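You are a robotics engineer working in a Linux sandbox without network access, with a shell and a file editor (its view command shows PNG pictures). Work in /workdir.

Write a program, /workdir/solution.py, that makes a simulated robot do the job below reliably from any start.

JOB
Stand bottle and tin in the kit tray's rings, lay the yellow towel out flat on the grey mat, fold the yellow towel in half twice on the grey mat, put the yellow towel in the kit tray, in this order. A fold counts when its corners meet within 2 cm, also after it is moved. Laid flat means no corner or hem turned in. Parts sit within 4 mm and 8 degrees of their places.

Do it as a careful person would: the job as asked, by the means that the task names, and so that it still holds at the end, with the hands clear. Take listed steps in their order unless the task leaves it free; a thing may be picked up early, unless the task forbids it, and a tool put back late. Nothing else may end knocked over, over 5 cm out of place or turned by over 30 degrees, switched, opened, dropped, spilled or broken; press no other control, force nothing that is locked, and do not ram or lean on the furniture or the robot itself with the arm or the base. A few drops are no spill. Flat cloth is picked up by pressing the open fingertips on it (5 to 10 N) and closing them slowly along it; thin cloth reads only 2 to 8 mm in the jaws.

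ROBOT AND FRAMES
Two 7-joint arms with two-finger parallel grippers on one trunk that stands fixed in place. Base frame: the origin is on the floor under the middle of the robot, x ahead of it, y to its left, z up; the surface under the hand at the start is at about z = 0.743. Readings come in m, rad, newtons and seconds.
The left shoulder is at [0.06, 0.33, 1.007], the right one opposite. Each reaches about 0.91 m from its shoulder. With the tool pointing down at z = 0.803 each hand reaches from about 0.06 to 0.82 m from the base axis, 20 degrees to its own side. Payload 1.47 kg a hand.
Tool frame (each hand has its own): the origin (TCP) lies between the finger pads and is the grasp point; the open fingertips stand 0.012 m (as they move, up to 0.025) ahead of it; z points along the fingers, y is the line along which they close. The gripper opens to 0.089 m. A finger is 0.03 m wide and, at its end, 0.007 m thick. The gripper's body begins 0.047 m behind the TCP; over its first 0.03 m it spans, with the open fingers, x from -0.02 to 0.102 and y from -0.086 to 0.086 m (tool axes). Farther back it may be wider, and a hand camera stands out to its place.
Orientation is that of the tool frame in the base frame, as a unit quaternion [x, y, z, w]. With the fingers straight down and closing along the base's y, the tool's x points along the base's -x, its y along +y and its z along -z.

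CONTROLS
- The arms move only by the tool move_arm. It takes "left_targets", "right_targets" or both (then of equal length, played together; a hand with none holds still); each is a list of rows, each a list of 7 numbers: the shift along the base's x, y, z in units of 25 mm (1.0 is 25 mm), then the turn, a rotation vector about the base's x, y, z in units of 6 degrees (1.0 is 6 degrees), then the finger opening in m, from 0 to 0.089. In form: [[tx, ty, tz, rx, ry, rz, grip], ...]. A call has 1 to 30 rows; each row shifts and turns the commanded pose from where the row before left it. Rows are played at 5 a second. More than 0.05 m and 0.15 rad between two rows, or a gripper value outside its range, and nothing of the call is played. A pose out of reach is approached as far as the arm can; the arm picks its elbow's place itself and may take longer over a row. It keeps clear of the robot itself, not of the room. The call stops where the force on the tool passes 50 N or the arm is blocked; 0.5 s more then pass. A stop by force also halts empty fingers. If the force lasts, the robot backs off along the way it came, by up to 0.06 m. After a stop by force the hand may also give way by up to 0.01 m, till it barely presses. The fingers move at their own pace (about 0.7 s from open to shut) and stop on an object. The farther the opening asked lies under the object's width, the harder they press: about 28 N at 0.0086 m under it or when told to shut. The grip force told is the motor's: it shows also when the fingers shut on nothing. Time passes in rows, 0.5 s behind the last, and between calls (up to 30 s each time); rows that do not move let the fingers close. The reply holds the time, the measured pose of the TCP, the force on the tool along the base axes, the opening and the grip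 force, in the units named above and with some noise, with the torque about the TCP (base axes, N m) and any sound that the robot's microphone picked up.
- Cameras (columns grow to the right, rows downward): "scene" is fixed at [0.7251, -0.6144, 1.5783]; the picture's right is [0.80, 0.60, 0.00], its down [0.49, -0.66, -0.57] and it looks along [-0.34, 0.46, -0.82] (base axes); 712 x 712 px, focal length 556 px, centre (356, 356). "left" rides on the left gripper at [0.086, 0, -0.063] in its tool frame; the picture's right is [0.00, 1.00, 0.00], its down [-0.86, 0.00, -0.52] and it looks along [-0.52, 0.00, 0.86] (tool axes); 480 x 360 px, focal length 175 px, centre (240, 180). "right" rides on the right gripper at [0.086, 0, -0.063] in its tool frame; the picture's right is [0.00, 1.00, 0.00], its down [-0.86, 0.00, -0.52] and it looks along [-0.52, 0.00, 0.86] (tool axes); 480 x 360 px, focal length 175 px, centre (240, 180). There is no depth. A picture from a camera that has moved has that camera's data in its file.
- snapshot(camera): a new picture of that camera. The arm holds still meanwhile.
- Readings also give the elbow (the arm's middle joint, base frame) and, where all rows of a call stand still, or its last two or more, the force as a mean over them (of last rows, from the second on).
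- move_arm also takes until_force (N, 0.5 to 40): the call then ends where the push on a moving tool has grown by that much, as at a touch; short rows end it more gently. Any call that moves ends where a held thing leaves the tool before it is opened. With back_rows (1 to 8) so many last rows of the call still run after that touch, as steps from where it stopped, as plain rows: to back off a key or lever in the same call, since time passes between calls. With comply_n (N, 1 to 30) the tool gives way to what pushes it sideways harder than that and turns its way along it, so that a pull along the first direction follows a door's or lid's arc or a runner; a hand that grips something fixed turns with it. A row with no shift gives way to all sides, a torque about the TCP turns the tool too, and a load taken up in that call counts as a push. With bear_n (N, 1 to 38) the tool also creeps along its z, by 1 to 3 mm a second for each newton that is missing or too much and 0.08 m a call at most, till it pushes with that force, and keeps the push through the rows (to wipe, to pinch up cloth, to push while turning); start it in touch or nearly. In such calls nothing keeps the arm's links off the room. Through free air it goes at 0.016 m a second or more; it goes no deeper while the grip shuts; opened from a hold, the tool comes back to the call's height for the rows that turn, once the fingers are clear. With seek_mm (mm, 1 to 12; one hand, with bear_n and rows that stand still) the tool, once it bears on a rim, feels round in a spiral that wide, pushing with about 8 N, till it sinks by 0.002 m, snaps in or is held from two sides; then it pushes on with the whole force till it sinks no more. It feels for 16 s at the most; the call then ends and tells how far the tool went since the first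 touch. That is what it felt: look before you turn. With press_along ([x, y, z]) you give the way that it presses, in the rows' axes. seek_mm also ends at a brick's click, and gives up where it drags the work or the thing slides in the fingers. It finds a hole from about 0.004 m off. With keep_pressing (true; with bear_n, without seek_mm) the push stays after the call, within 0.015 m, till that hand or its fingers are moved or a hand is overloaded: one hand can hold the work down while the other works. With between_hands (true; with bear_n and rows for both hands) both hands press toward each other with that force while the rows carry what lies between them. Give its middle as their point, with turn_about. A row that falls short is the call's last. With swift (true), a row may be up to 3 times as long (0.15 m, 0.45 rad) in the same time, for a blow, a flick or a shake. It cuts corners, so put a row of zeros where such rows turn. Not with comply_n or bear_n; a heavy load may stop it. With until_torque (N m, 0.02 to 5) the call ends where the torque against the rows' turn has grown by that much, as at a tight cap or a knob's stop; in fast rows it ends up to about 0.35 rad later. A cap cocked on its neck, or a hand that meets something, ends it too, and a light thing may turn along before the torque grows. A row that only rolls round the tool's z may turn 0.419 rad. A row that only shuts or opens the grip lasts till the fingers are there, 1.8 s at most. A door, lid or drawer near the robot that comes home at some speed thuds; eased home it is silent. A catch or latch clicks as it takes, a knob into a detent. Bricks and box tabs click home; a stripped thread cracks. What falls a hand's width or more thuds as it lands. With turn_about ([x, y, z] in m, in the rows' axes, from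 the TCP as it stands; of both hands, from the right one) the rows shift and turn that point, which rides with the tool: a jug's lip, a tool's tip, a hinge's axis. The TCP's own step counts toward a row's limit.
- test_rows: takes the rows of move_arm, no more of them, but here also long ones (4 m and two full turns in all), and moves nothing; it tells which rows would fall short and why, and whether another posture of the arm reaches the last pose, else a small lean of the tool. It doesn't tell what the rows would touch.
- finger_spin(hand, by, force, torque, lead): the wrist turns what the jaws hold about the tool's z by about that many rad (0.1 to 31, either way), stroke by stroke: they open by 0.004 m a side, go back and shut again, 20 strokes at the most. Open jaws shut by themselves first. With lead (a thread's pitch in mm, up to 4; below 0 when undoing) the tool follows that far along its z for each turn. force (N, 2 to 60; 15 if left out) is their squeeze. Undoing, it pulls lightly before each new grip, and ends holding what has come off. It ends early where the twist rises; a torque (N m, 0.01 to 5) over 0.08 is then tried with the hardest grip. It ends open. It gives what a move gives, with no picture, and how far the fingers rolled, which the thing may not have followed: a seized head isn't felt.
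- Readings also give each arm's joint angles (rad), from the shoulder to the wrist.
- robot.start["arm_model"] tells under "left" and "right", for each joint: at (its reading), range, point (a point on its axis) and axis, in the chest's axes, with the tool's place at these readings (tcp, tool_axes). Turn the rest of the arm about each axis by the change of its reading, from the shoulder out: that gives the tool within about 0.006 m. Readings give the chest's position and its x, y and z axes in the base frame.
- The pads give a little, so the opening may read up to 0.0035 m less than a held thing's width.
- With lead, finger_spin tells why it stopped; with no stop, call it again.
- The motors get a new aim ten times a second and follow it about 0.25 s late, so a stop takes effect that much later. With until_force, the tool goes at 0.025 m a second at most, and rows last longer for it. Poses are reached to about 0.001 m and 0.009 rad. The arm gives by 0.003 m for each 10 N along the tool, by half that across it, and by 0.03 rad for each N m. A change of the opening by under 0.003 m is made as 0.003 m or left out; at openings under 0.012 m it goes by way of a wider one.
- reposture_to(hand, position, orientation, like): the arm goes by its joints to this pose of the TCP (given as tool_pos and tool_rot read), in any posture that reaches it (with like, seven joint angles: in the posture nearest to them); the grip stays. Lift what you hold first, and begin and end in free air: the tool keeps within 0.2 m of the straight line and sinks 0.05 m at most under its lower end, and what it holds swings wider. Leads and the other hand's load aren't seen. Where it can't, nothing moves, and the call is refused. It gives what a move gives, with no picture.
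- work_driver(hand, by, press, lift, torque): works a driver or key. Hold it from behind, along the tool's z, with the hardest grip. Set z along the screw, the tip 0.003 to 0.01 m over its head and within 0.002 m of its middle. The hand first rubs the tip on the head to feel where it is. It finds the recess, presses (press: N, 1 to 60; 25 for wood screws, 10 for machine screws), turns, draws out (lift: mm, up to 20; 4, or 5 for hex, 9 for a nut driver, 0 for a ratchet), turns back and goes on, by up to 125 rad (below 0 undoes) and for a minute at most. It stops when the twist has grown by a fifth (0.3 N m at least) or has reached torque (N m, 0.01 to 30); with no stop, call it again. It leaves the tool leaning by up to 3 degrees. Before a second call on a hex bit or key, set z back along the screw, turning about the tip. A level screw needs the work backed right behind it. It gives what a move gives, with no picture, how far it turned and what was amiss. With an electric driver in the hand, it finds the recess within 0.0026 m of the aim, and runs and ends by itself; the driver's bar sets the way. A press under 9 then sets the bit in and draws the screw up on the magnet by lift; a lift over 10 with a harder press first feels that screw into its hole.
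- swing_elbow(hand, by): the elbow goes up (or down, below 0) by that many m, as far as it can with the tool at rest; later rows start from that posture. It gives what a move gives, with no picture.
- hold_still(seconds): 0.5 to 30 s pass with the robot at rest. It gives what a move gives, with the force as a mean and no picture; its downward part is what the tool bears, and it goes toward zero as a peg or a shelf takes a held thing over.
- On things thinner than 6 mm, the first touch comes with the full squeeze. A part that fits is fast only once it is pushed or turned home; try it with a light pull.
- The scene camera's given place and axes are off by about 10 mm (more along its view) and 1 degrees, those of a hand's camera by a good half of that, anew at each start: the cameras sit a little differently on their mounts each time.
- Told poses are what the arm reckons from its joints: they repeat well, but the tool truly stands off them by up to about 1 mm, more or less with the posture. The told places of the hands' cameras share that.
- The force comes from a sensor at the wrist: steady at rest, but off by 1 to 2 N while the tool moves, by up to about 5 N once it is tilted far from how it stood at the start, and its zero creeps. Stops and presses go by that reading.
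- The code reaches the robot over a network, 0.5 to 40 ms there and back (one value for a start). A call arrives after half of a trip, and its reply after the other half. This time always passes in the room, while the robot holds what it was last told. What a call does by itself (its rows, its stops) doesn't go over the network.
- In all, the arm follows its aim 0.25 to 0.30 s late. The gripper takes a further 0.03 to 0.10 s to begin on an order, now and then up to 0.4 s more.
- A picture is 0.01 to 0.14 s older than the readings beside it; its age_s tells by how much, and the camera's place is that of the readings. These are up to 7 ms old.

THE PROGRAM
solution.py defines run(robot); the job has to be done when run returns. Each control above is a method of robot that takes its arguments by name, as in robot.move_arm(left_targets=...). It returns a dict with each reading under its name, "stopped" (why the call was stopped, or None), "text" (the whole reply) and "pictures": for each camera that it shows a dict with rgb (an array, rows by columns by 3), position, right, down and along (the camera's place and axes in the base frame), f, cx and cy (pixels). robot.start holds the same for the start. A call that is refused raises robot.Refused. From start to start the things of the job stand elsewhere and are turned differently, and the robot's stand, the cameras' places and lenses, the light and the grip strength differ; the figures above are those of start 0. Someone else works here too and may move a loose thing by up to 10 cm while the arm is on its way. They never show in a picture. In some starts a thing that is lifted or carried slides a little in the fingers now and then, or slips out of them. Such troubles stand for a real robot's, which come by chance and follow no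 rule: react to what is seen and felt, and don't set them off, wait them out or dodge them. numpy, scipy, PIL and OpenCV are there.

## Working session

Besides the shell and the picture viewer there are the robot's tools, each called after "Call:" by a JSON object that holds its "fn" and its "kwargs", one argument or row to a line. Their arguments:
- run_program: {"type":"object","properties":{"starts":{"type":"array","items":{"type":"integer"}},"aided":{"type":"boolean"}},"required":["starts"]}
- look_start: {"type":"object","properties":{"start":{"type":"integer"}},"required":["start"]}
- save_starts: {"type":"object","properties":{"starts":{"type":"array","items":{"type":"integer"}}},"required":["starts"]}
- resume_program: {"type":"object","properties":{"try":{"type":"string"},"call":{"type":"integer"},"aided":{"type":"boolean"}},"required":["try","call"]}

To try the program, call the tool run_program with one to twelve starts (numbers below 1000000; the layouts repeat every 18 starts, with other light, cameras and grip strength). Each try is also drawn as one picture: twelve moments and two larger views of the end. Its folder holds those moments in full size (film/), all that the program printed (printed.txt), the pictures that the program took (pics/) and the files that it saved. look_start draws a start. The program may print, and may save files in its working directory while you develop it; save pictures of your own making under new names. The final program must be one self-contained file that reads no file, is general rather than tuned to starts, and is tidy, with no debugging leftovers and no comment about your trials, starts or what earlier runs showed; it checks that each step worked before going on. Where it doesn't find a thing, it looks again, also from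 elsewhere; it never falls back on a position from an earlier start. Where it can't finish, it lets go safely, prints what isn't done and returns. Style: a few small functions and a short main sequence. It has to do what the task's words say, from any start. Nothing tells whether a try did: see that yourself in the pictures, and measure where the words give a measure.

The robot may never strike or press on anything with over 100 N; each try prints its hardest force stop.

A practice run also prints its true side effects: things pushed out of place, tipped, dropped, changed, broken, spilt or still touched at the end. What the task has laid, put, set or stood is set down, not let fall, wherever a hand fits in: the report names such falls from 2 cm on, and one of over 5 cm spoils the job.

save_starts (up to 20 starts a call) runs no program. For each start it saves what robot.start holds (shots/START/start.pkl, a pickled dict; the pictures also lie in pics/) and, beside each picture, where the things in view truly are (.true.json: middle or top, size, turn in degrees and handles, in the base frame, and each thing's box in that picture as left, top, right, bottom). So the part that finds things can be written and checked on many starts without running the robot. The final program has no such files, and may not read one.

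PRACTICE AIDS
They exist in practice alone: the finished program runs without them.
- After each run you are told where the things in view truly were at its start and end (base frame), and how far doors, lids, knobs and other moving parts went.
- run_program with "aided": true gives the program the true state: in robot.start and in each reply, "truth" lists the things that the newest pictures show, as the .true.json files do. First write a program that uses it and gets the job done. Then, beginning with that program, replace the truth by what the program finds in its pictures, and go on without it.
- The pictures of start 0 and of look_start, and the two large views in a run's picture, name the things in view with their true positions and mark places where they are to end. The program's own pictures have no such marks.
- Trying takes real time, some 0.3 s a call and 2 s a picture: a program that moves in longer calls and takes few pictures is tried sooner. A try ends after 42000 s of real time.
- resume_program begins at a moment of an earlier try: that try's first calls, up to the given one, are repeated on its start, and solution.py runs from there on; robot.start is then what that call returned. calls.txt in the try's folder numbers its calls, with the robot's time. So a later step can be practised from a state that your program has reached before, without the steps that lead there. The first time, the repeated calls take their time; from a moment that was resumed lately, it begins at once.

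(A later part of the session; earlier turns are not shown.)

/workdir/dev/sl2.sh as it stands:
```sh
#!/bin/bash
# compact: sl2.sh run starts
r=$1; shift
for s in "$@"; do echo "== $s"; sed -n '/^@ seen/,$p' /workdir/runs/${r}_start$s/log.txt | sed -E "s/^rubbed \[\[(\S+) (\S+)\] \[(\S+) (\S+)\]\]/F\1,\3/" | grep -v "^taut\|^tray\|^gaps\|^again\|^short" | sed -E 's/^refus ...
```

```bash
cd /workdir; cat src/c_things.py
```

```text
# ---------------------------------------------------------------- the table

class Table:
    """Where the mat and the tray are. Places on the mat are given ahead of and left of its middle."""

    def __init__(self, mat):
        self.middle, self.turn = mat[:2], mat[2]
        self.axes = heading([self.turn, self.turn + 90])
        self.tray, self.obstacles = None, None

    def at(self, ahead, left):
        return self.middle + self.axes @ [ahead, left]

    def local(self, xy):
        return (np.asarray(xy) - self.middle) @ self.axes

    def in_tray(self, ahead, left):
        return self.tray[:2] + heading([self.tray[2], self.tray[2] + 90]) @ [ahead, left]


def survey(rig):
    """Finds the mat, and uses its edges to correct the poses of both hands' cameras."""
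    for x, y in ((0.56, 0.25), (0.48, 0.2), (0.66, 0.2)):
        views = [rig.look_from(h, [x, y * SIDE[h], 1.17], -30) for h in HANDS]
        mat = find_mat(views)
        if mat is not None:
            break
    else:
        raise Trouble("the mat was not found")
    for hand, other in (HANDS, HANDS[::-1]):
        rig.park(other)
        side = SIDE[hand]
        views.append(rig.look_from(hand, [mat[0] - 0.03, mat[1] + 0.04 * side, 1.10], -20))
        for yaw in (90, 180, 270):
            rig.go(hand, pose([mat[0], mat[1] + 0.05 * side, 0.92], yaw * side, 0))
            views.append(rig.look(hand))
    return Table(calibrate(views, mat))


def locate_tray(rig, table):
    rig.park("left")
    for ahead, left in ((-0.03, -0.3), (0.07, -0.3), (-0.07, -0.38), (0.0, -0.2)):
        table.tray = find_tray(rig.look_from("right", [*table.at(ahead, left), 1.13]))
        if table.tray is not None:
            log("tray", table.tray, tray_truth(rig))
            return
    raise Trouble("the tray was not found")


# ---------------------------------------------------------------- bottle and tin

def distance(hand, xy):
    return np.linalg.norm(np.asarray(xy) - SHOULDER[hand][:2])


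def hand_for(xy):
    return "right" if distance("right", xy) < max(0.70, distance("left", xy) - 0.05) else "left"


def outward(hand, xy):
    """The yaw at which the hand's camera points away from its shoulder."""
    return 180 * SIDE[hand] + bearing(xy - SHOULDER[hand][:2])


def grasp_for(hand, *places):
    """The yaw and pitch with which the hand reaches all these places."""
    far = max(places, key=lambda xy: distance(hand, xy))
    pitch = -np.interp(distance(hand, far), [0.68, 0.75, 0.80, 0.84, 0.87], [0, 15, 30, 45, 62])
    return (outward(hand, far), pitch) if pitch < -4 else (180 * SIDE[hand], 0)


def holding(xy, z, grasp, grip=None):
    """The waypoint at which the front of the pads is at that place and height."""
    return pose(np.array([*xy, z]) - turned(*grasp).apply([0, 0, 0.012]), *grasp, 0, grip)


def obstacles_in(view, table, thing):
    """Places taken up by the towel and by the other of the two things."""
    plan = Plan([0.6, 0.15], 0.9, 0.01)
    places = [plan.xy[has(yellowness, view.colours(plan.xy, 0.75))], [[9.0, 9.0]]]
    other = TIN if thing is BOTTLE else BOTTLE
    place = find_thing(view, table, other)
    if place is not None:
        margin = other.width / 2 + (0.06 if other is BOTTLE else 0)
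        places += [place + margin * heading(np.arange(0, 360, 20)).T, [place]]
    return np.concatenate(places)


def locate(rig, table, thing, near):
    """Looks for a thing, first where it is expected and then all over the table, and last from straight above.
    Gives the hand for it, its place, and the way to its top if it lies."""
    around = ((0.15, 0.3), (0.15, 0.1), (0.05, 0.45), (0, 0), (0.1, -0.3), (-0.05, 0.2), (-0.05, -0.4), (0.2, -0.5))
    for eye in [near] + [table.at(*place) for place in around]:
        hand = hand_for(eye)
        rig.park(OTHER[hand])
        view = rig.look_from(hand, [*eye, 1.14], -30)
        place, table.obstacles = find_thing(view, table, thing), obstacles_in(view, table, thing)
        for _ in range(4):
            if place is None:
                break
            hand = hand_for(place)
            yaw, pitch = grasp_for(hand, place)
            rig.park(OTHER[hand])
            rig.fly(hand, rig.eye_pose(hand, [*place, 1.0], yaw, min(pitch, -12)))
            view = rig.look(hand)
            last, place = place, find_thing(view, table, thing)
            if place is not None and np.linalg.norm(place - last) < 0.012:
                lying = thing.lying(view, table, place)
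                log("located", thing.name, hand, place, lying, true_place(rig, thing))
                return hand, *(lying or (place, None))
    raise Trouble(f"the {thing.name} was not found")


def holds(rig, hand, thing):
    return -0.0045 < rig.gap(hand) - thing.width < 0.0015 and rig.now[hand + "_finger_force"] > 8


def pick(rig, hand, thing, place, z, grasp, opening=OPEN):
    """Comes down on a thing, feeling for what may be in the way, and grips it; True if it is held."""
    rig.fly(hand, holding(place, z + 0.09, grasp, opening))
    if rig.go(hand, holding(place, z, grasp), until_force=5):
        rig.go(hand, pose(grip=thing.width + 0.008), pose(grip=thing.width - 0.013), pose())
        log("  gripped", rig.gap(hand), true_place(rig, thing))
        if holds(rig, hand, thing):
            return True
    rig.go(hand, pose(grip=OPEN), pose())
    rig.rise(hand)
    return False


def carry(rig, hand, thing, places, z, grasp):
    """Takes the held thing through these places at one height; True if it is still held."""
    rig.go(hand, pose([None, None, holding(places[0], z, grasp)[2]]), *[holding(xy, z, grasp) for xy in places], step=0.025)
    log("  carried", holds(rig, hand, thing), true_place(rig, thing))
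    return holds(rig, hand, thing)


def lower(rig, hand, xy, z, grasp):
    """Lowers the held thing till it bears; True if it came down to that height."""
    target = holding(xy, z, grasp)
    rig.go(hand, target - [0, 0, 0.007, 0, 0, 0, 0], until_force=4, step=0.005)
    log("  lowered", rig.pos(hand) - target[:3])
    return rig.pos(hand)[2] - target[2] < 0.007


def let_go(rig, hand, thing):
    rig.go(hand, pose(grip=thing.width + 0.012), pose(), pose(rig.pos(hand) + [0, 0, 0.07]), step=0.02)
    rig.go(hand, pose([None, None, 0.96], grip=OPEN))


def detour(hand, start, goal, obstacles):
    """A place to pass on the way that keeps clear of the obstacles, and the clearance then left."""
    grid = Plan((start + goal) / 2, 0.6, 0.03).xy.reshape(-1, 2)
    vias = np.array([xy for xy in grid if distance(hand, xy) <= max(distance(hand, start), distance(hand, goal))])
    shares = np.linspace(0.1, 1, 10)[:, None]
    ways = np.concatenate([end + shares * (vias[:, None] - end) for end in (start, goal)], 1)
    room = KDTree(obstacles).query(ways)[0].min(1)
    length = np.linalg.norm(vias - start, axis=1) + np.linalg.norm(vias - goal, axis=1)
    best = np.argmin(length + 20 * np.maximum(0.06 - room, 0))
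    return vias[best], room[best]


def move_to(rig, table, hand, thing, place, spot):
    """Moves a standing thing to a spot. Where a finger finds no room beside it, the hand turns across."""
    yaw, pitch = grasp_for(hand, place, spot)
    via, room = detour(hand, place, spot, table.obstacles)
    foot = MAT_Z + 0.025 if hand == "left" and room > 0.035 else CLEAR_Z
    for grasp in ((yaw, pitch), (yaw + 90, 0))[:2 if hand == "right" and pitch == 0 else 1]:
        if pick(rig, hand, thing, place, MAT_Z + thing.hold, grasp):
            if carry(rig, hand, thing, [via, spot], foot + thing.hold, grasp):
                lower(rig, hand, spot, MAT_Z + thing.hold, grasp)
            return let_go(rig, hand, thing)


def stand_up(rig, table, hand, thing, place, top):
    """Takes a lying thing with the camera over its top and tips it upright on the mat. That needs the right hand,
    leaning toward that top; otherwise the thing is only laid where this hand can take it so."""
    ahead = outward(hand, place)
    yaw = ahead + np.clip(nearest_turn(bearing(top) + 180 - ahead, 0), -168, 168)
    pitches = (25, 0, -20, -40) if hand == "right" else (0, -20, 25, -40)
    pitch = next((p for p in pitches if reaches(hand, [*place, 0.8], turned(yaw, p))), 25)
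    spot, last_yaw, tip = (TIN.spot, -100, 90) if (hand, pitch) == ("right", 25) else (thing.spot, 90, 0)
    spot = table.at(*spot)

    def tipped(xy, lowest, yaw, angle):
        return xy, lowest + heading(angle) @ [thing.width / 2, thing.hold], (yaw, pitch - angle)

    if pick(rig, hand, thing, *tipped(place, MAT_Z, yaw, 0), thing.width + 0.022):
        path = ((place, CLEAR_Z, yaw, 0), ((place + spot) / 2, CLEAR_Z, ahead, tip * 0.3),
                (spot, CLEAR_Z, last_yaw, tip * 0.6), (spot, MAT_Z + 0.02, last_yaw, tip))
        rig.go(hand, *[holding(*tipped(*point)) for point in path], step=0.025, turn=6)
        log("  tipped", tip, pitch, true_place(rig, thing))
        if holds(rig, hand, thing):
            lower(rig, hand, *tipped(spot, MAT_Z - 0.004, last_yaw, tip))
        let_go(rig, hand, thing)


def fetch(rig, table, thing, near, leeway):
    """Sees to it that a thing stands on the mat, in the right hand's reach and near its spot; gives its exact place."""
    spot = table.at(*thing.spot)
    for _ in range(12):
        hand, place, top = locate(rig, table, thing, near)
        off, handy = np.linalg.norm(place - spot), distance("right", place) < 0.69 and abs(table.local(place)).max() < 0.15
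        if top is not None:
            stand_up(rig, table, hand, thing, place, top)
        elif off < 0.035 or off < leeway and handy and KDTree(table.obstacles).query(place)[0] > 0.06:
            return place
        else:
            move_to(rig, table, hand, thing, place, spot)
        near = rig.pos(hand)[:2]
    raise Trouble(f"the {thing.name} could not be brought to the mat")


def in_jaws(view, thing, rig):
    """Where the held thing's colour shows between the right hand's fingers."""
    rows, columns = np.indices(view.rgb.shape[:2])
    column, row = view.pixels(rig.pos("right"))
    return has(thing.tone, view.rgb) & (abs(columns - column) < 50) & (abs(rows - row + 15) < 75)


def seat(rig, thing, ring, grasp):
    """Lowers the held thing into its ring, and feels round for the opening if it bears on the rim; True if it went in."""
    if lower(rig, "right", ring, TRAY_Z + thing.hold, grasp):
        return True
    if holds(rig, "right", thing):
        rig.go("right", pose(), pose(), bear_n=6, seek_mm=4)
        log("  sought", true_place(rig, thing), tray_truth(rig))
    return rig.pos("right")[2] < TRAY_Z + thing.hold + 0.019


def insert(rig, table, thing, place):
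    """Carries a thing from its place to its ring and lowers it in. If it slides in the fingers, or the ring is not
    there, or it does not go in, it is taken back. True if it went in."""
    grasp, high, ring = (-180, 0), CLEAR_Z + thing.hold, table.in_tray(*thing.ring)
    if not pick(rig, "right", thing, place, MAT_Z + thing.hold, grasp):
        return False
    gripped, entered = in_jaws(rig.look("right"), thing, rig), False
    outlook = ring + [0.018, 0] - turned(*grasp).apply(rig.camera["right"].mount)[:2]
    via, _ = detour("right", place, outlook, table.obstacles)
    if carry(rig, "right", thing, [via, outlook], high, grasp):
        view = rig.look("right")
        ring, now = find_ring(view, thing, ring), in_jaws(view, thing, rig)
        slid = sum(np.sum(a & ~ndimage.binary_dilation(b, iterations=2)) for a, b in ((gripped, now), (now, gripped)))
        log("  slid", slid, gripped.sum())
        if ring is not None and slid < 40 + 0.06 * gripped.sum() and carry(rig, "right", thing, [ring], high, grasp):
            entered = seat(rig, thing, ring, grasp)
    if not entered and holds(rig, "right", thing) and carry(rig, "right", thing, [via, place], high, grasp):
        lower(rig, "right", place, MAT_Z + thing.hold, grasp)
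    let_go(rig, "right", thing)
    return entered


def stand_in_ring(rig, table, thing, near):
    for _ in range(12):
        locate_tray(rig, table)
        entered = insert(rig, table, thing, fetch(rig, table, thing, near, MAT_SIZE))
        near = rig.pos("right")[:2]
        if entered:
            _, place, top = locate(rig, table, thing, near)
            locate_tray(rig, table)
            if top is None and np.linalg.norm(place - table.in_tray(*thing.ring)) < 0.01:
                return
    raise Trouble(f"the {thing.name} is not in its ring")


def stand_in_rings(rig, table):
    """The tall bottle is moved out of the way first and put in last, so that it is never in the hand's way."""
    stock = np.array([0.68, 0.22])
    waiting = fetch(rig, table, BOTTLE, stock, 0)
    stand_in_ring(rig, table, TIN, stock)
    stand_in_ring(rig, table, BOTTLE, waiting)
```

```bash
cd /workdir; cat src/b_see.py
```

```text
# ---------------------------------------------------------------- seeing

class Camera:
    """A hand's camera: its place on the tool, the error of its told pose, and what the open fingers hide."""

    def __init__(self, picture, tcp, rot):
        self.mount = rot.inv().apply(picture["position"] - tcp)
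        self.error, self.tint = np.zeros(6), np.ones(3, np.float32)
        self.clear = np.ones(np.shape(picture["rgb"])[:2], np.uint8)
        self.view, self.finger_ends = View(picture, self), tcp + rot.apply([[0.0125, y, 0.012] for y in (-0.0504, 0.0504)])
        finger = np.array([[x, y, z] for x in (-0.02, 0.02) for y, z in
                           ((0.036, 0.02), (0.060, 0.02), (0.072, -0.03), (0.03, -0.06), (0.09, -0.06))])
        body = np.array([[x, y, z] for x in (-0.02, 0.036) for y in (-0.09, 0.09) for z in (-0.047, -0.08)])
        for part in (finger, finger * [1, -1, 1], body):
            pixels = self.view.pixels(tcp + rot.apply(part)).clip(-5000, 5000)
            cv2.fillConvexPoly(self.clear, cv2.convexHull(pixels.astype(np.int32)), 0)


class View:
    """One picture. The told camera pose is corrected by a shift and a turn in the camera's axes."""

    def __init__(self, picture, camera):
        self.picture, self.camera = picture, camera
        self.told = np.array([picture[k] for k in ("right", "down", "along")], float).T
        self.f, self.centre = picture["f"], np.array([picture["cx"], picture["cy"]]) - 0.5

    @property
    def rgb(self):
        return np.asarray(self.picture["rgb"], np.float32) / self.camera.tint

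    @property
    def eye(self):
        return self.picture["position"] + self.told @ self.camera.error[:3]

    @property
    def axes(self):
        return self.told @ Rotation.from_rotvec(self.camera.error[3:]).as_matrix()

    def pixels(self, points):
        local = (np.asarray(points) - self.eye) @ self.axes
        return local[..., :2] / np.maximum(local[..., 2:], 1e-6) * self.f + self.centre

    def rays(self, pixels):
        flat = (np.asarray(pixels, float) - self.centre) / self.f
        return np.concatenate([flat, np.ones_like(flat[..., :1])], -1) @ self.axes.T

    def ground(self, pixels, z):
        """Where the rays of these pixels meet the level z."""
        rays = self.rays(pixels)
        return (self.eye + rays * (z - self.eye[2]) / rays[..., 2:])[..., :2]

    def colours(self, xy, z):
        """The colours seen at a 2-d array of places on the level z; NaN where they are out of sight."""
        pixels = self.pixels(at_height(xy, z)).clip(-9, 9999).astype(np.float32)
        image = np.where(self.camera.clear[..., None] > 0, self.rgb, np.float32("nan"))
        return cv2.remap(image, pixels, None, cv2.INTER_LINEAR, borderValue=(np.nan,) * 3)


class Plan:
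    """A square grid on the table, in which pictures are redrawn as seen from straight above."""

    def __init__(self, centre, size, cell):
        self.cell, self.origin = cell, np.asarray(centre) - size / 2
        self.xy = self.origin + np.moveaxis(np.indices((int(size / cell),) * 2), 0, -1) * cell

    def parts(self, mask):
        """The places of each connected part of a mask, the largest first."""
        labels, count = ndimage.label(mask)
        order = np.argsort(-np.bincount(labels.ravel(), minlength=count + 1)[1:])
        return [self.xy[labels == 1 + i] for i in order[:8]]


def at_height(xy, z):
    xy = np.asarray(xy, float)
    return np.concatenate([xy, np.zeros_like(xy[..., :1]) + z], -1)


def across(vector):
    return np.stack([-vector[..., 1], vector[..., 0]], -1)


def table_colour(colours):
    """The colour of the table, which is the brightest large grey surface."""
    seen = colours[np.isfinite(colours[..., 0])]
    grey = seen[seen.min(1) > 0.65 * seen.max(1)]
    level = grey.sum(1)
    low, high = np.percentile(level, [80, 95])
    return grey[(level >= low) & (level <= high)].mean(0)


def darkness(colours):
    return -colours.mean(-1)


def redness(colours):
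    r, g, b = np.moveaxis(colours, -1, 0)
    return r - g - 2 * np.maximum(g - b, 0)


def blueness(colours):
    return 1.6 * (colours[..., 2] - colours[..., 1])


def yellowness(colours):
    return colours[..., :2].min(-1) - colours[..., 2]


def has(tone, colours):
    return tone(colours) > 0.11 * (colours.sum(-1) + 60)


def edges(view, places, outward, z, reach, tone):
    """How far outside each place on an outline the tone falls off; NaN where there is no clear edge."""
    offsets = np.linspace(-1, 1, 41) * (reach + 0.003)
    colours = view.colours(places[:, None] + offsets[:, None] * outward[:, None], z)
    fall = -np.gradient(ndimage.gaussian_filter1d(tone(colours), 1.0, axis=1), axis=1)
    fall = np.nan_to_num(fall * np.isfinite(fall).all(1, keepdims=True))
    peak = fall.max(1)
    weight = np.maximum(fall - 0.5 * peak[:, None], 0) * (abs(offsets - offsets[fall.argmax(1), None]) < 0.006)
    clear = peak > 0.4 * np.percentile(peak, 90)
    if tone is not yellowness:
        clear &= ~has(yellowness, colours).any(1)
    return np.where(clear, weight @ offsets / (weight.sum(1) + 1e-9), np.nan)


def find_mat(views):
    """The mat's rough middle and turn, as [x, y, angle]; takes the cameras' colour cast from the table."""
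    plan = Plan([0.55, 0.0], 1.2, 0.004)
    mask = np.zeros(plan.xy.shape[:2], bool)
    for view in views:
        colours = view.colours(plan.xy, MAT_Z)
        table = table_colour(colours)
        view.camera.tint *= table / table.mean()
        r, g, b = np.moveaxis(colours / table, -1, 0)
        mask |= ndimage.binary_opening((g > 0.25) & (g < 0.7) & (b > 1.15 * r) & (b < 1.7 * r), iterations=3)
    for part in plan.parts(mask):
        centre, size, angle = cv2.minAreaRect(part.astype(np.float32))
        if np.abs(np.array(size) - MAT_SIZE).max() < 0.05:
            return np.array([*centre, nearest_turn(angle, 0, 90)])
    return None


def find_finger_ends(camera, views):
    """The pixels at the ends of the two open fingers, which are dark in all of the camera's pictures."""
    light, ends = np.max([view.rgb.mean(-1) for view in views if view.camera is camera], 0), []
    for left, top in camera.view.pixels(camera.finger_ends).astype(int) - 40:
        window = light[top:top + 90, left:left + 80]
        dark = window < (np.percentile(window[-10:], 10) + np.median(window[:10])) / 2
        parts = ndimage.label(ndimage.binary_opening(dark))[0]
        rows, columns = np.nonzero(parts == np.bincount(parts[-1], minlength=2)[1:].argmax() + 1)
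        ends.append([left + columns[rows < rows[3] + 5].mean(), top + rows[3] - 0.5])
    return np.array(ends)


def calibrate(views, mat):
    """Fits the mat's place and the cameras' errors to the mat's edges and the fingers' ends; gives the mat's place."""
    cameras = list(dict.fromkeys(view.camera for view in views))
    ends = [find_finger_ends(camera, views) for camera in cameras]
    likely = np.tile([0.006] * 3 + [0.01] * 3, len(cameras))

    def misfit(guess, seen):
        for camera, error in zip(cameras, guess[3:].reshape(-1, 6)):
            camera.error = error
        gaps = [(view.ground(pixels, MAT_Z) - guess[:2]) @ heading(guess[2] + side) - MAT_SIZE / 2
                for view, side, pixels in seen]
        misses = [camera.view.pixels(camera.finger_ends) - pixels for camera, pixels in zip(cameras, ends)]
        return np.concatenate([*gaps, 0.0003 * np.repeat(misses, 60), 0.0005 * guess[3:] / likely]) * 1000

    guess = np.concatenate([mat, *[camera.error for camera in cameras]])
    for reach in (0.025, 0.010, 0.004):
        seen = []
        for side in (0, 90, 180, 270):
            out = heading(guess[2] + side)
            places = guess[:2] + MAT_SIZE * (out / 2 + np.linspace(-0.45, 0.45, 25)[:, None] * across(out))
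            for view in views:
                if (view.eye[:2] - guess[:2]) @ out < MAT_SIZE / 2:
                    found = places + edges(view, places, out[None], MAT_Z, reach, darkness)[:, None] * out
                    seen.append((view, side, view.pixels(at_height(found[np.isfinite(found[:, 0])], MAT_Z))))
        guess = least_squares(misfit, guess, args=(seen,), loss="cauchy", f_scale=reach * 150,
                              x_scale=np.r_[0.01, 0.01, 1, likely]).x
    if np.median(np.abs(misfit(guess, seen))) > 1.0:
        raise Trouble("the mat's edges do not agree between the pictures")
    return guess[:3]


def find_tray(view):
    """The tray's middle and turn, as [x, y, angle]; or None."""
    plan = Plan(view.eye[:2], 0.7, 0.002)
    colours = view.colours(plan.xy, WALL_Z)
    shade = colours / table_colour(colours)
    dark = (shade.mean(-1) < 0.5) & (shade[..., 2] - shade[..., 0] < 0.07)
    dark = ndimage.binary_fill_holes(ndimage.binary_opening(dark, iterations=2))
    for body in plan.parts(cv2.morphologyEx(np.uint8(dark), cv2.MORPH_OPEN, np.ones((45, 45)))):
        centre, size, angle = cv2.minAreaRect(body.astype(np.float32))
        if np.abs(np.array(size) - TRAY_SIZE).max() < 0.02:
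            return np.array([*centre, nearest_turn(angle, 0, 90)])
    return None


def find_ring(view, thing, place):
    """Fits a thing's ring to the dark edges near a place. Gives its middle, or None."""
    spokes = heading(np.arange(0, 360, 6)).T
    shape = np.concatenate([at_height(thing.ring_radius * spokes, z) for z in (TABLE_Z, thing.rim)])
    level = shape[:, 2].mean()
    for reach in (0.012, 0.005, 0.002):
        cast = view.ground(view.pixels(shape + [*place, 0]), level)
        offsets = edges(view, cast[np.argmax(spokes @ cast.T, 1)], spokes, level, reach, darkness) * 1000
        found = np.isfinite(offsets)
        if found.sum() < 20:
            return None
        fit = least_squares(lambda shift: spokes[found] @ shift - offsets[found], np.zeros(2),
                            loss="cauchy", f_scale=reach * 200)
        place = place + fit.x / 1000
    log("ring", place, np.mean(np.abs(fit.fun) < 1.0) * found.mean())
    return place if np.sum(np.abs(fit.fun) < 1.0) > 0.3 * len(spokes) else None


def patches(view, table, thing, level):
    """The middles of the patches of a thing's colour on the table, the largest first, if they lie at that level."""
    plan = Plan(view.eye[:2], 0.8, 0.001)
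    mask = ndimage.binary_closing(has(thing.tone, view.colours(plan.xy, level)), iterations=2)
    boxes = [cv2.minAreaRect(np.float32(part)) for part in plan.parts(mask) if len(part) > thing.patch]
    return [np.array(centre) for centre, size, _ in boxes if max(size) < 2.2 * thing.width
            and table.local(view.ground(view.pixels([*centre, level]), TABLE_Z))[0] > TABLE_EDGE]


def find_thing(view, table, thing):
    """Where a thing is, or None; exact if it stands straight under the camera."""
    return next(iter(patches(view, table, thing, MAT_Z + thing.top)), None)


def bottle_lying(view, table, place):
    """From above, a lying bottle shows both its red ends. Gives the place to hold it and the way to its cap, or None."""
    level = MAT_Z + BOTTLE.width * 0.6
    ends = patches(view, table, BOTTLE, level)[:2]
    if len(ends) < 2 or not 0.05 < np.linalg.norm(ends[0] - ends[1]) < 0.11:
        return None
    label = blueness(view.colours(np.linspace(*ends, 20)[None], level + 0.015))[0]
    foot, shoulder = ends if np.nanmean(label[10:]) > np.nanmean(label[:10]) else ends[::-1]
    return shoulder - 0.018 * unit(shoulder - foot), unit(shoulder - foot)


def tin_lying(view, table, place):
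    """From above, a lying tin is oblong, with a seam near its lid and letters near its foot. Gives the place to hold
    it and the way to its lid, or None. A round one without letters is upside down; any way turns it onto its side."""
    plan = Plan(place, 0.09, 0.001)
    blue = has(blueness, view.colours(plan.xy, MAT_Z + TIN.top))
    body = ndimage.binary_fill_holes(blue)
    _, size, angle = cv2.minAreaRect(np.float32(plan.xy[ndimage.binary_opening(body, iterations=3)]))
    if min(size) > 0.0495:
        return None if np.sum(body & ~blue) > 90 else (place, heading(-90))
    way = heading(angle + 90 * (size[1] < size[0]))
    side = view.colours(place + Plan([0, 0], 0.0371, 0.001).xy @ [way, across(way)], MAT_Z + 0.052)
    shade, letters = np.median(side.sum(-1), 1), np.sum(~has(blueness, side), 1)
    seam = ndimage.grey_closing(shade, 7) - shade
    log("  seam", seam[6:12].max(), seam[26:32].max(), letters[6:19].sum(), letters[19:32].sum())
    lid = way if seam[26:32].max() + letters[6:19].sum() > seam[6:12].max() + letters[19:32].sum() else -way
    return place + 0.008 * lid, lid


# hold, top (its widest rim as seen from above): heights over its foot. patch: the least area of its colour, in mm2.
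# spot: where it waits on the mat. ring: its ring's place from the tray's middle. rim: the height of that ring's top.
Thing = namedtuple("Thing", "name width hold top tone patch lying spot ring ring_radius rim")
BOTTLE = Thing("bottle", 0.044, 0.074, 0.092, redness, 150, bottle_lying, (-0.08, -0.03), (0.1455, -0.045), 0.026, 0.779)
TIN = Thing("tin", 0.055, 0.030, 0.039, blueness, 900, tin_lying, (0.09, 0.03), (0.1455, 0.055), 0.0325, 0.756)
```

```bash
cd /workdir; W=150 dev/sl2.sh 099 74 75 76 70 73| grep -v "^$" | grep -v "R@" | cut -c1-150;  W=150 dev/sl2.sh 094 56 57 58 60 64 | grep -v "^$" | grep -v "R@"| cut -c1-150
```

```text
== 74
 @200 .35 .795 10:91 [.2456 .1497 .163 .1705] .0411 [18 34 43 38] [-.0712 .2878] 10.7 59 43 SHAKE 1 p.0027 p.0027
@262 .87 .757  [.2924 .2748 .3022 .2503] .0068 [21 19 19 17] [.0537 .0079] -2.8 16 5 STROKE F4.1,6.0
@290 .99 .75  [.2982 .298 .3002 .2981] .0043 [19 19 20 20] [-.011 .0016] .1954 1 4 SHAKE -1 p.0032 p.0024
@346 .92 .755  [.301 .2707 .2979 .2711] .0044 [19 19 19 20] [-.0514 -.0002] .6618 4 2 STROKE F7.3,7.6
@373 1. .749  [.303 .2978 .293 .3001] .0066 [20 20 18 20] [.0152 -.0005] .2199 1 4 fold_across p.0049,.0024
== 75
 @207 .31 .801  [.2532 .1334 .1463 .1668] .0392 [63 33 45 18] [-.0321 .3047] -14.1 46 47 SHAKE 1 p.0028 p.0024 REF FAR
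@269 .85 .767  [.2976 .2523 .2988 .2529] .0118 [24 18 16 19] [.0657 .0109] -3.3 12 7 STROKE F6.4,5.1
@293 1. .749  [.2955 .2968 .2992 .2976] .0051 [24 19 19 19] [-.0096 -.0002] .009 2 3 SHAKE -1 p.0024 p.0036
@349 .9 .758  [.2991 .27 .2967 .27] .0053 [18 19 19 19] [-.0495 -.0028] .2068 4 2 SHAKE 1 p.0043 p.0041
@405 .91 .765  [.2968 .2706 .2978 .2719] .0074 [21 18 22 20] [.0509 -.0022] .8439 10 5 STROKE F4.8,4.8
@430 1. .748  [.298 .2989 .298 .2976] .0043 [21 19 18 20] [-.0111 -.] .0003 2 2 fold_across p.0024,.0024
== 76
 @244 .32 .803 10:99 [.2495 .1638 .145 .1464] .0419 [31 54 21 35] [-.0723 .2431] .4659 47 63 SHAKE 1 p.0031 p. LEFT p.0084
@308 .76 .768  [.2841 .2788 .3174 .1836] .0104 [22 18 28 17] [.0868 .0515] -18.5 69 27 SHAKE -1 p.0025 p.0025
@356 .87 .769  [.3012 .2472 .2925 .2716] .004 [22 23 20 17] [-.0541 -.0062] -3.9 3 18 STROKE F7.2,9.1
@381 1. .75  [.3007 .2929 .2949 .2986] .0076 [19 20 20 19] [.0161 -.0018] .6095 6 5 SHAKE -1 p.0025 p.0039
@437 .88 .759  [.2988 .2513 .2983 .2693] .0049 [19 20 20 19] [-.0504 -.0058] -3.8 3 20 STROKE F6.5,5.6
@461 1. .75  [.3006 .2954 .2939 .2983] .0052 [20 20 19 20] [.0135 .0004] .6312 4 4 fold_across p.0031,.0025
@542 .49 .759 21:4 30:5 [.2747 .1494 .2963 .1473] .0088 [25 22 22 27] [-.033 .0007] .4226 5 12 SHAKE -1 p.0039 p.0039
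@606 .91 .758  [.3009 .27 .2925 .27] .0048 [19 21 20 19] [-.0487 -.0003] -.0887 2 2 STROKE F8.5,8.9
@630 1. .75  [.3014 .296 .2956 .299] .0042 [20 20 20 20] [.014 -.0002] .5558 5 2 fold_across p.0025,.0025
== 70
 @189 .33 .798 10:93 [.2789 .1652 .1084 .1819] .0407 [24 30 20 29] [-.0664 .2685] -30.8 53 50 SHAKE 1 p.0086 p.0014 LEFT
@244 .38 .782  [.1672 .2435 .1168 .3568] .0627 [49 50 25 22] [.0448 .0816] 1.538 35 40 SHAKE -1 p.0083 p.0032
@305 .36 .779 21:95 [.2369 .1098 .2759 .217] .0209 [20 18 22 21] [-.1438 .0054] -54.4 76 105 SHAKE 1 p.0036 p.0043
@356 .66 .778  [.2301 .2284 .2279 .2767] .0266 [28 39 20 21] [.0569 .0061] 4.7 25 19 SHAKE -1 p.004 p.0047
@415 .83 .774  [.2523 .2726 .298 .2729] .0197 [20 19 18 37] [-.0501 .0088] 6.7 22 44 STROKE F8.1,7.9
@443 .95 .766  [.2657 .2954 .2949 .2986] .0132 [20 19 21 19] [.0124 -.008] 2.9 9 12 SHAKE 1 p.0032 p.0101
@502 .88 .767  [.2927 .2731 .2999 .2531] .0083 [21 18 29 22] [.0548 .0088] -2.8 14 9 STROKE F4.4,5.2
@529 1. .751  [.2955 .2984 .3 .2961] .0048 [20 18 18 20] [-.0091 .0018] .4347 5 2 SHAKE -1 p.0025 p.0032
@586 .9 .759  [.2928 .271 .2989 .2711] .0079 [18 18 18 18] [-.0495 .0009] .6486 5 4 STROKE F8.0,8.9
@611 .99 .75  [.2997 .2974 .2921 .3001] .0045 [19 18 17 20] [.0069 .0007] -1.014 3 3 fold_across p.004,.0025
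@695 .46 .765 10:2 32:4 [.2707 .1497 .2748 .1456] .0046 [20 25 21 24] [-.0309 -.0008] -.8062 3 2 SHAKE -1 p.0043 p.0036
@754 .92 .758  [.2965 .2703 .2964 .2686] .0054 [19 19 18 18] [-.0483 -.0012] -.0075 6 2 STROKE F9.0,6.9
@778 .99 .749  [.2996 .2985 .294 .2979] .0052 [20 18 17 20] [.0136 -.0023] .5273 4 3 fold_across p.0025,.0036
== 73
 @198 .26 .795 10:99 [.2297 .1832 .1446 .0764] .0468 [24 20 42 30] [-.0431 .3285] -2.7 34 66 SHAKE 1 p.0032 p.0027
@262 .88 .764  [.2983 .2556 .2885 .2758] .0073 [20 15 16 19] [.0585 -.0052] 2.9 13 11 STROKE F5.9,5.0
@287 1. .751  [.2947 .298 .2979 .298] .004 [21 19 19 20] [-.009 -.0011] -.3047 3 4 SHAKE -1 p.0032 p.0049
@342 .9 .758  [.2972 .2693 .2967 .2729] .0072 [18 20 19 18] [-.0505 .0046] .0363 2 3 STROKE F7.9,8.7
@367 1. .751  [.3003 .3002 .2946 .2956] .0055 [20 20 18 20] [.0149 -.0006] .3564 3 2 fold_across p.0024,.0024
@486 .26 .766 10:9 20:13 21:5 30:16 31:19 32:19 [.162 .1517 .1491 .1493] .0106 [33 20 24 23] [-.0461 -.3156] .0349 8 3 PULL p.0011
@516 .44 .776 20:70 [.3167 .1769 .2044 .1939] .0315 [20 19 73 22] [-.0166 -.0408] -47.2 71 85 SHAKE -1 p.0065 p.0024
@566 .47 .772 10:75 [.2525 .128 .2924 .1699] .0192 [30 22 20 23] [-.1092 -.0074] -8.7 30 66 SHAKE 1 p.0024 p.0024
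@611 .87 .76  [.2901 .2779 .2965 .2507] .0102 [21 17 17 22] [.0567 .0024] -1.385 12 21 STROKE F3.3,4.3
@636 1. .748  [.2977 .2965 .2981 .2998] .0052 [21 19 19 20] [-.0091 .0021] .7588 3 2 fold_across p.0041,.0032
== 56
 @265 .35 .795 10:91 [.2459 .1507 .1625 .1681] .0406 [18 35 44 38] [-.0703 .2878] 11.0 SHAKE 1 p.0023 p.0029
@322 .87 .758  [.2924 .2692 .2993 .2512] .007 [20 20 19 19] [.0541 .008] -2.8 STROKE
@347 1. .75  [.2965 .298 .2995 .298] .005 [20 19 20 19] [-.008 .001] .294 fold_across p.0047,.0036
@429 .49 .763 21:6 30:2 [.2725 .149 .2957 .1465] .0076 [20 21 24 23] [-.0335 .0009] .613 SHAKE -1 p.0036 p.0029
@492 .91 .758  [.302 .2705 .2912 .2686] .0051 [20 18 20 20] [-.0493 .0006] .3277 STROKE
@519 1. .749  [.301 .2983 .2934 .3001] .0058 [20 19 19 20] [-.0008 .0059] -2.4 fold_across p.0023,.0023
== 57
 @187 .31 .801  [.2523 .1336 .1379 .1672] .0338 [64 33 32 17] [-.0327 .3029] -16.4 SHAKE 1 p.0024 p.0032
@249 .85 .758  [.2963 .255 .2974 .255] .0054 [24 18 17 19] [.0605 .0062] -.2548 STROKE
@274 1. .749  [.2953 .2973 .3007 .297] .0062 [22 19 19 19] [-.0092 .001] .517 fold_across p.006,.0068
@388 .27 .766 10:21 20:26 21:9 30:24 31:9 32:3 [.1617 .1441 .1565 .166] .0186 [22 20 28 28] [-.0491 -.3072] -.8109 PULL p.0024
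@420 .43 .773 21:15 [.2948 .1119 .3058 .1405] .031 [24 25 25 24] [-.0038 .0061] 18.8 SHAKE -1 p.0024 p.0052
@474 .92 .759  [.2997 .2694 .2958 .2721] .005 [19 20 20 18] [-.0516 .001] -.41 SHAKE 1 p.0056 p.0056 FAR REF FAR
@532 .97 .759  [.2985 .2771 .2933 .2972] .0082 [19 18 18 19] [.0667 -.0066] 3.3 STROKE
@558 1. .748  [.2968 .3004 .299 .298] .0047 [19 19 19 19] [-.0068 .001] .3521 fold_across p.0036,.0028
== 58
 @198 .32 .803 10:99 [.2479 .1587 .1463 .1487] .0375 [32 54 20 36] [-.0715 .2425] -.3098 SHAKE 1 p.0023 p. p.0027
@276 .78 .758  [.2816 .2845 .3204 .1831] .0095 [23 19 29 18] [.087 .0525] -20.3 SHAKE -1 p.0048 p.0044
@335 .9 .759  [.3016 .271 .2904 .2699] .0123 [18 22 38 18] [-.0511 .0042] -.3391 STROKE
@362 1. .749  [.2996 .3002 .296 .2957] .0094 [21 22 34 19] [.015 .0008] -.346 CORNER 0
@376 1. .749  [.3002 .2997 .2959 .2959] .0098 [20 23 36 21] [.0147 .0009] -.3163 CORNER 1
@400 1. .756  [.3007 .3027 .2959 .2892] .0103 [20 23 34 23] [. -.0151] .4596 CORNER 2
@415 1. .756  [.3016 .3032 .2952 .2893] .0107 [18 23 35 24] [.0003 -.0151] .6007 CORNER 3
@437 1. .757  [.3007 .3023 .2934 .2874] .0118 [19 23 36 23] [-.0142 -.0307] .466 SHAKE 1 p.004 p.0023
@488 .88 .758  [.3005 .2505 .2888 .2727] .0074 [19 19 18 20] [.0525 -.0102] 3.2 STROKE
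@514 .98 .75  [.298 .2844 .298 .2815] .0038 [20 19 18 20] [-.0165 -.001] -.0004 SHAKE -1 p.0023 p.0044
@569 .92 .758  [.2979 .2703 .297 .2699] .0042 [19 19 20 17] [-.049 -.0002] .5753 STROKE
@596 1. .757  [.2971 .2857 .2975 .302] .0139 [19 20 20 20] [.0072 .0005] .0032 SHAKE 1 p.0023 p.0061
@653 .88 .76  [.3015 .2454 .2895 .2808] .0114 [20 22 19 21] [.0559 -.0039] 4.7 STROKE
@681 .96 .755  [.2949 .285 .2988 .2793] .0053 [21 20 20 21] [-.0151 .0007] -.0367 SHAKE -1 p.0084 MEET MEET MEET
@714 .89 .765  [.3023 .2666 .2797 .2761] .0173 [20 19 20 20] [-.0165 -.0011] .085 SHAKE 1 p.008 p.0044
@768 .86 .769  [.2753 .2733 .287 .2732] .0144 [20 34 16 20] [.0525 -.0027] -1.253 STROKE
@793 .97 .759  [.2969 .2975 .2824 .2967] .0206 [52 22 20 22] [-.0086 -.0139] -.4681 SHAKE -1 p.0032 MEET p.0044
@850 .91 .758  [.2988 .269 .2948 .2698] .0058 [18 22 19 19] [-.0477 -.0028] -.3138 STROKE
@875 .98 .759  [.2999 .2852 .2936 .2897] .0122 [20 21 19 22] [.0073 .0002] -.1014 SHAKE 1 p.0027 p.0023
@934 .88 .773  [.3003 .2634 .2909 .2659] .0085 [22 16 20 22] [.055 .0088] -2.7 STROKE
@960 .99 .758  [.2961 .2865 .2988 .283] .0139 [22 24 19 19] [-.0027 -.0007] -.2668 SHAKE -1 p.004 p.0044 TROUBLE the watchdog ended it 
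== 60
 @288 .32 .801 10:98 [.2821 .1515 .1217 .165] .0252 [19 30 22 23] [-.0606 .2547] -12.6 SHAKE 1 p.0044 p. p.0032
@357 .85 .768  [.2954 .2781 .3026 .2351] .0133 [21 17 27 18] [.0703 .0218] -10.0 STROKE
@383 1. .756  [.2961 .2985 .3 .2966] .0086 [21 23 19 18] [-.0093 .001] -.3803 fold_across p.0036,.0048
@495 .27 .765 10:24 20:25 21:6 30:25 31:7 32:1 [.1596 .1464 .1546 .1693] .0197 [29 20 25 34] [-.0518 -.3104] 2.1 PULL p.0056
@530 .39 .788 21:18 [.2992 .0815 .2928 .1649] .0356 [24 36 34 22] [-.0037 .0021] 26.0 SHAKE -1 p.0048 p.004
@584 .52 .768 21:41 [.3975 .1849 .1517 .2365] .0508 [40 22 34 24] [-.1034 -.0058] -.2938 SHAKE 1 p.0008 p.0108 p.0072 REF FAR
@649 .88 .767  [.2966 .2647 .2793 .2787] .0162 [20 46 16 38] [.0564 .0072] .2352 STROKE
@675 .98 .758  [.294 .3007 .2875 .2973] .0135 [20 20 18 28] [-.0006 .002] .8797 SHAKE -1 p.0024 p.0044
@728 .86 .76  [.2996 .2762 .2929 .2454] .0138 [20 18 17 19] [-.0527 .0071] 3.4 SHAKE 1 p.0048 p.004
@786 .78 .765  [.2665 .2734 .2586 .2616] .0195 [19 17 24 20] [.0591 .0144] -5.8 STROKE
@812 .88 .772  [.2695 .2926 .2687 .2915] .0149 [27 19 23 26] [-.0064 .012] 2.6 SHAKE -1 REF p.0056 MEET MEET MEET
@845 .83 .775  [.2738 .2931 .2377 .2959] .0135 [27 28 33 27] [-.0047 .0105] 3.0 SHAKE 1 p.0064 p.0036
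@903 .82 .768  [.2946 .258 .2953 .2402] .0119 [20 19 18 33] [.0642 .0103] -3.0 STROKE
@929 1. .757  [.2952 .297 .3003 .297] .0111 [18 21 22 34] [-.0085 .0001] -.498 CORNER 0
@942 1. .758  [.2945 .297 .3001 .297] .0118 [19 21 21 27] [-.0105 -.] -.5431 fold_across p.0052,.0036
== 64
 @189 .32 .805 10:81 [.2916 .2038 .1418 .1221] .0286 [18 20 69 35] [-.0549 .3063] 3.1 SHAKE 1 p.0029 p.0036
@257 .91 .757  [.2929 .2721 .3009 .2721] .0079 [24 19 18 18] [.052 .0013] -.8632 STROKE
@282 1. .751  [.2976 .2984 .301 .296] .0062 [20 20 20 20] [-.0128 -.0036] -1.371 fold_across p.0032,.0023
```

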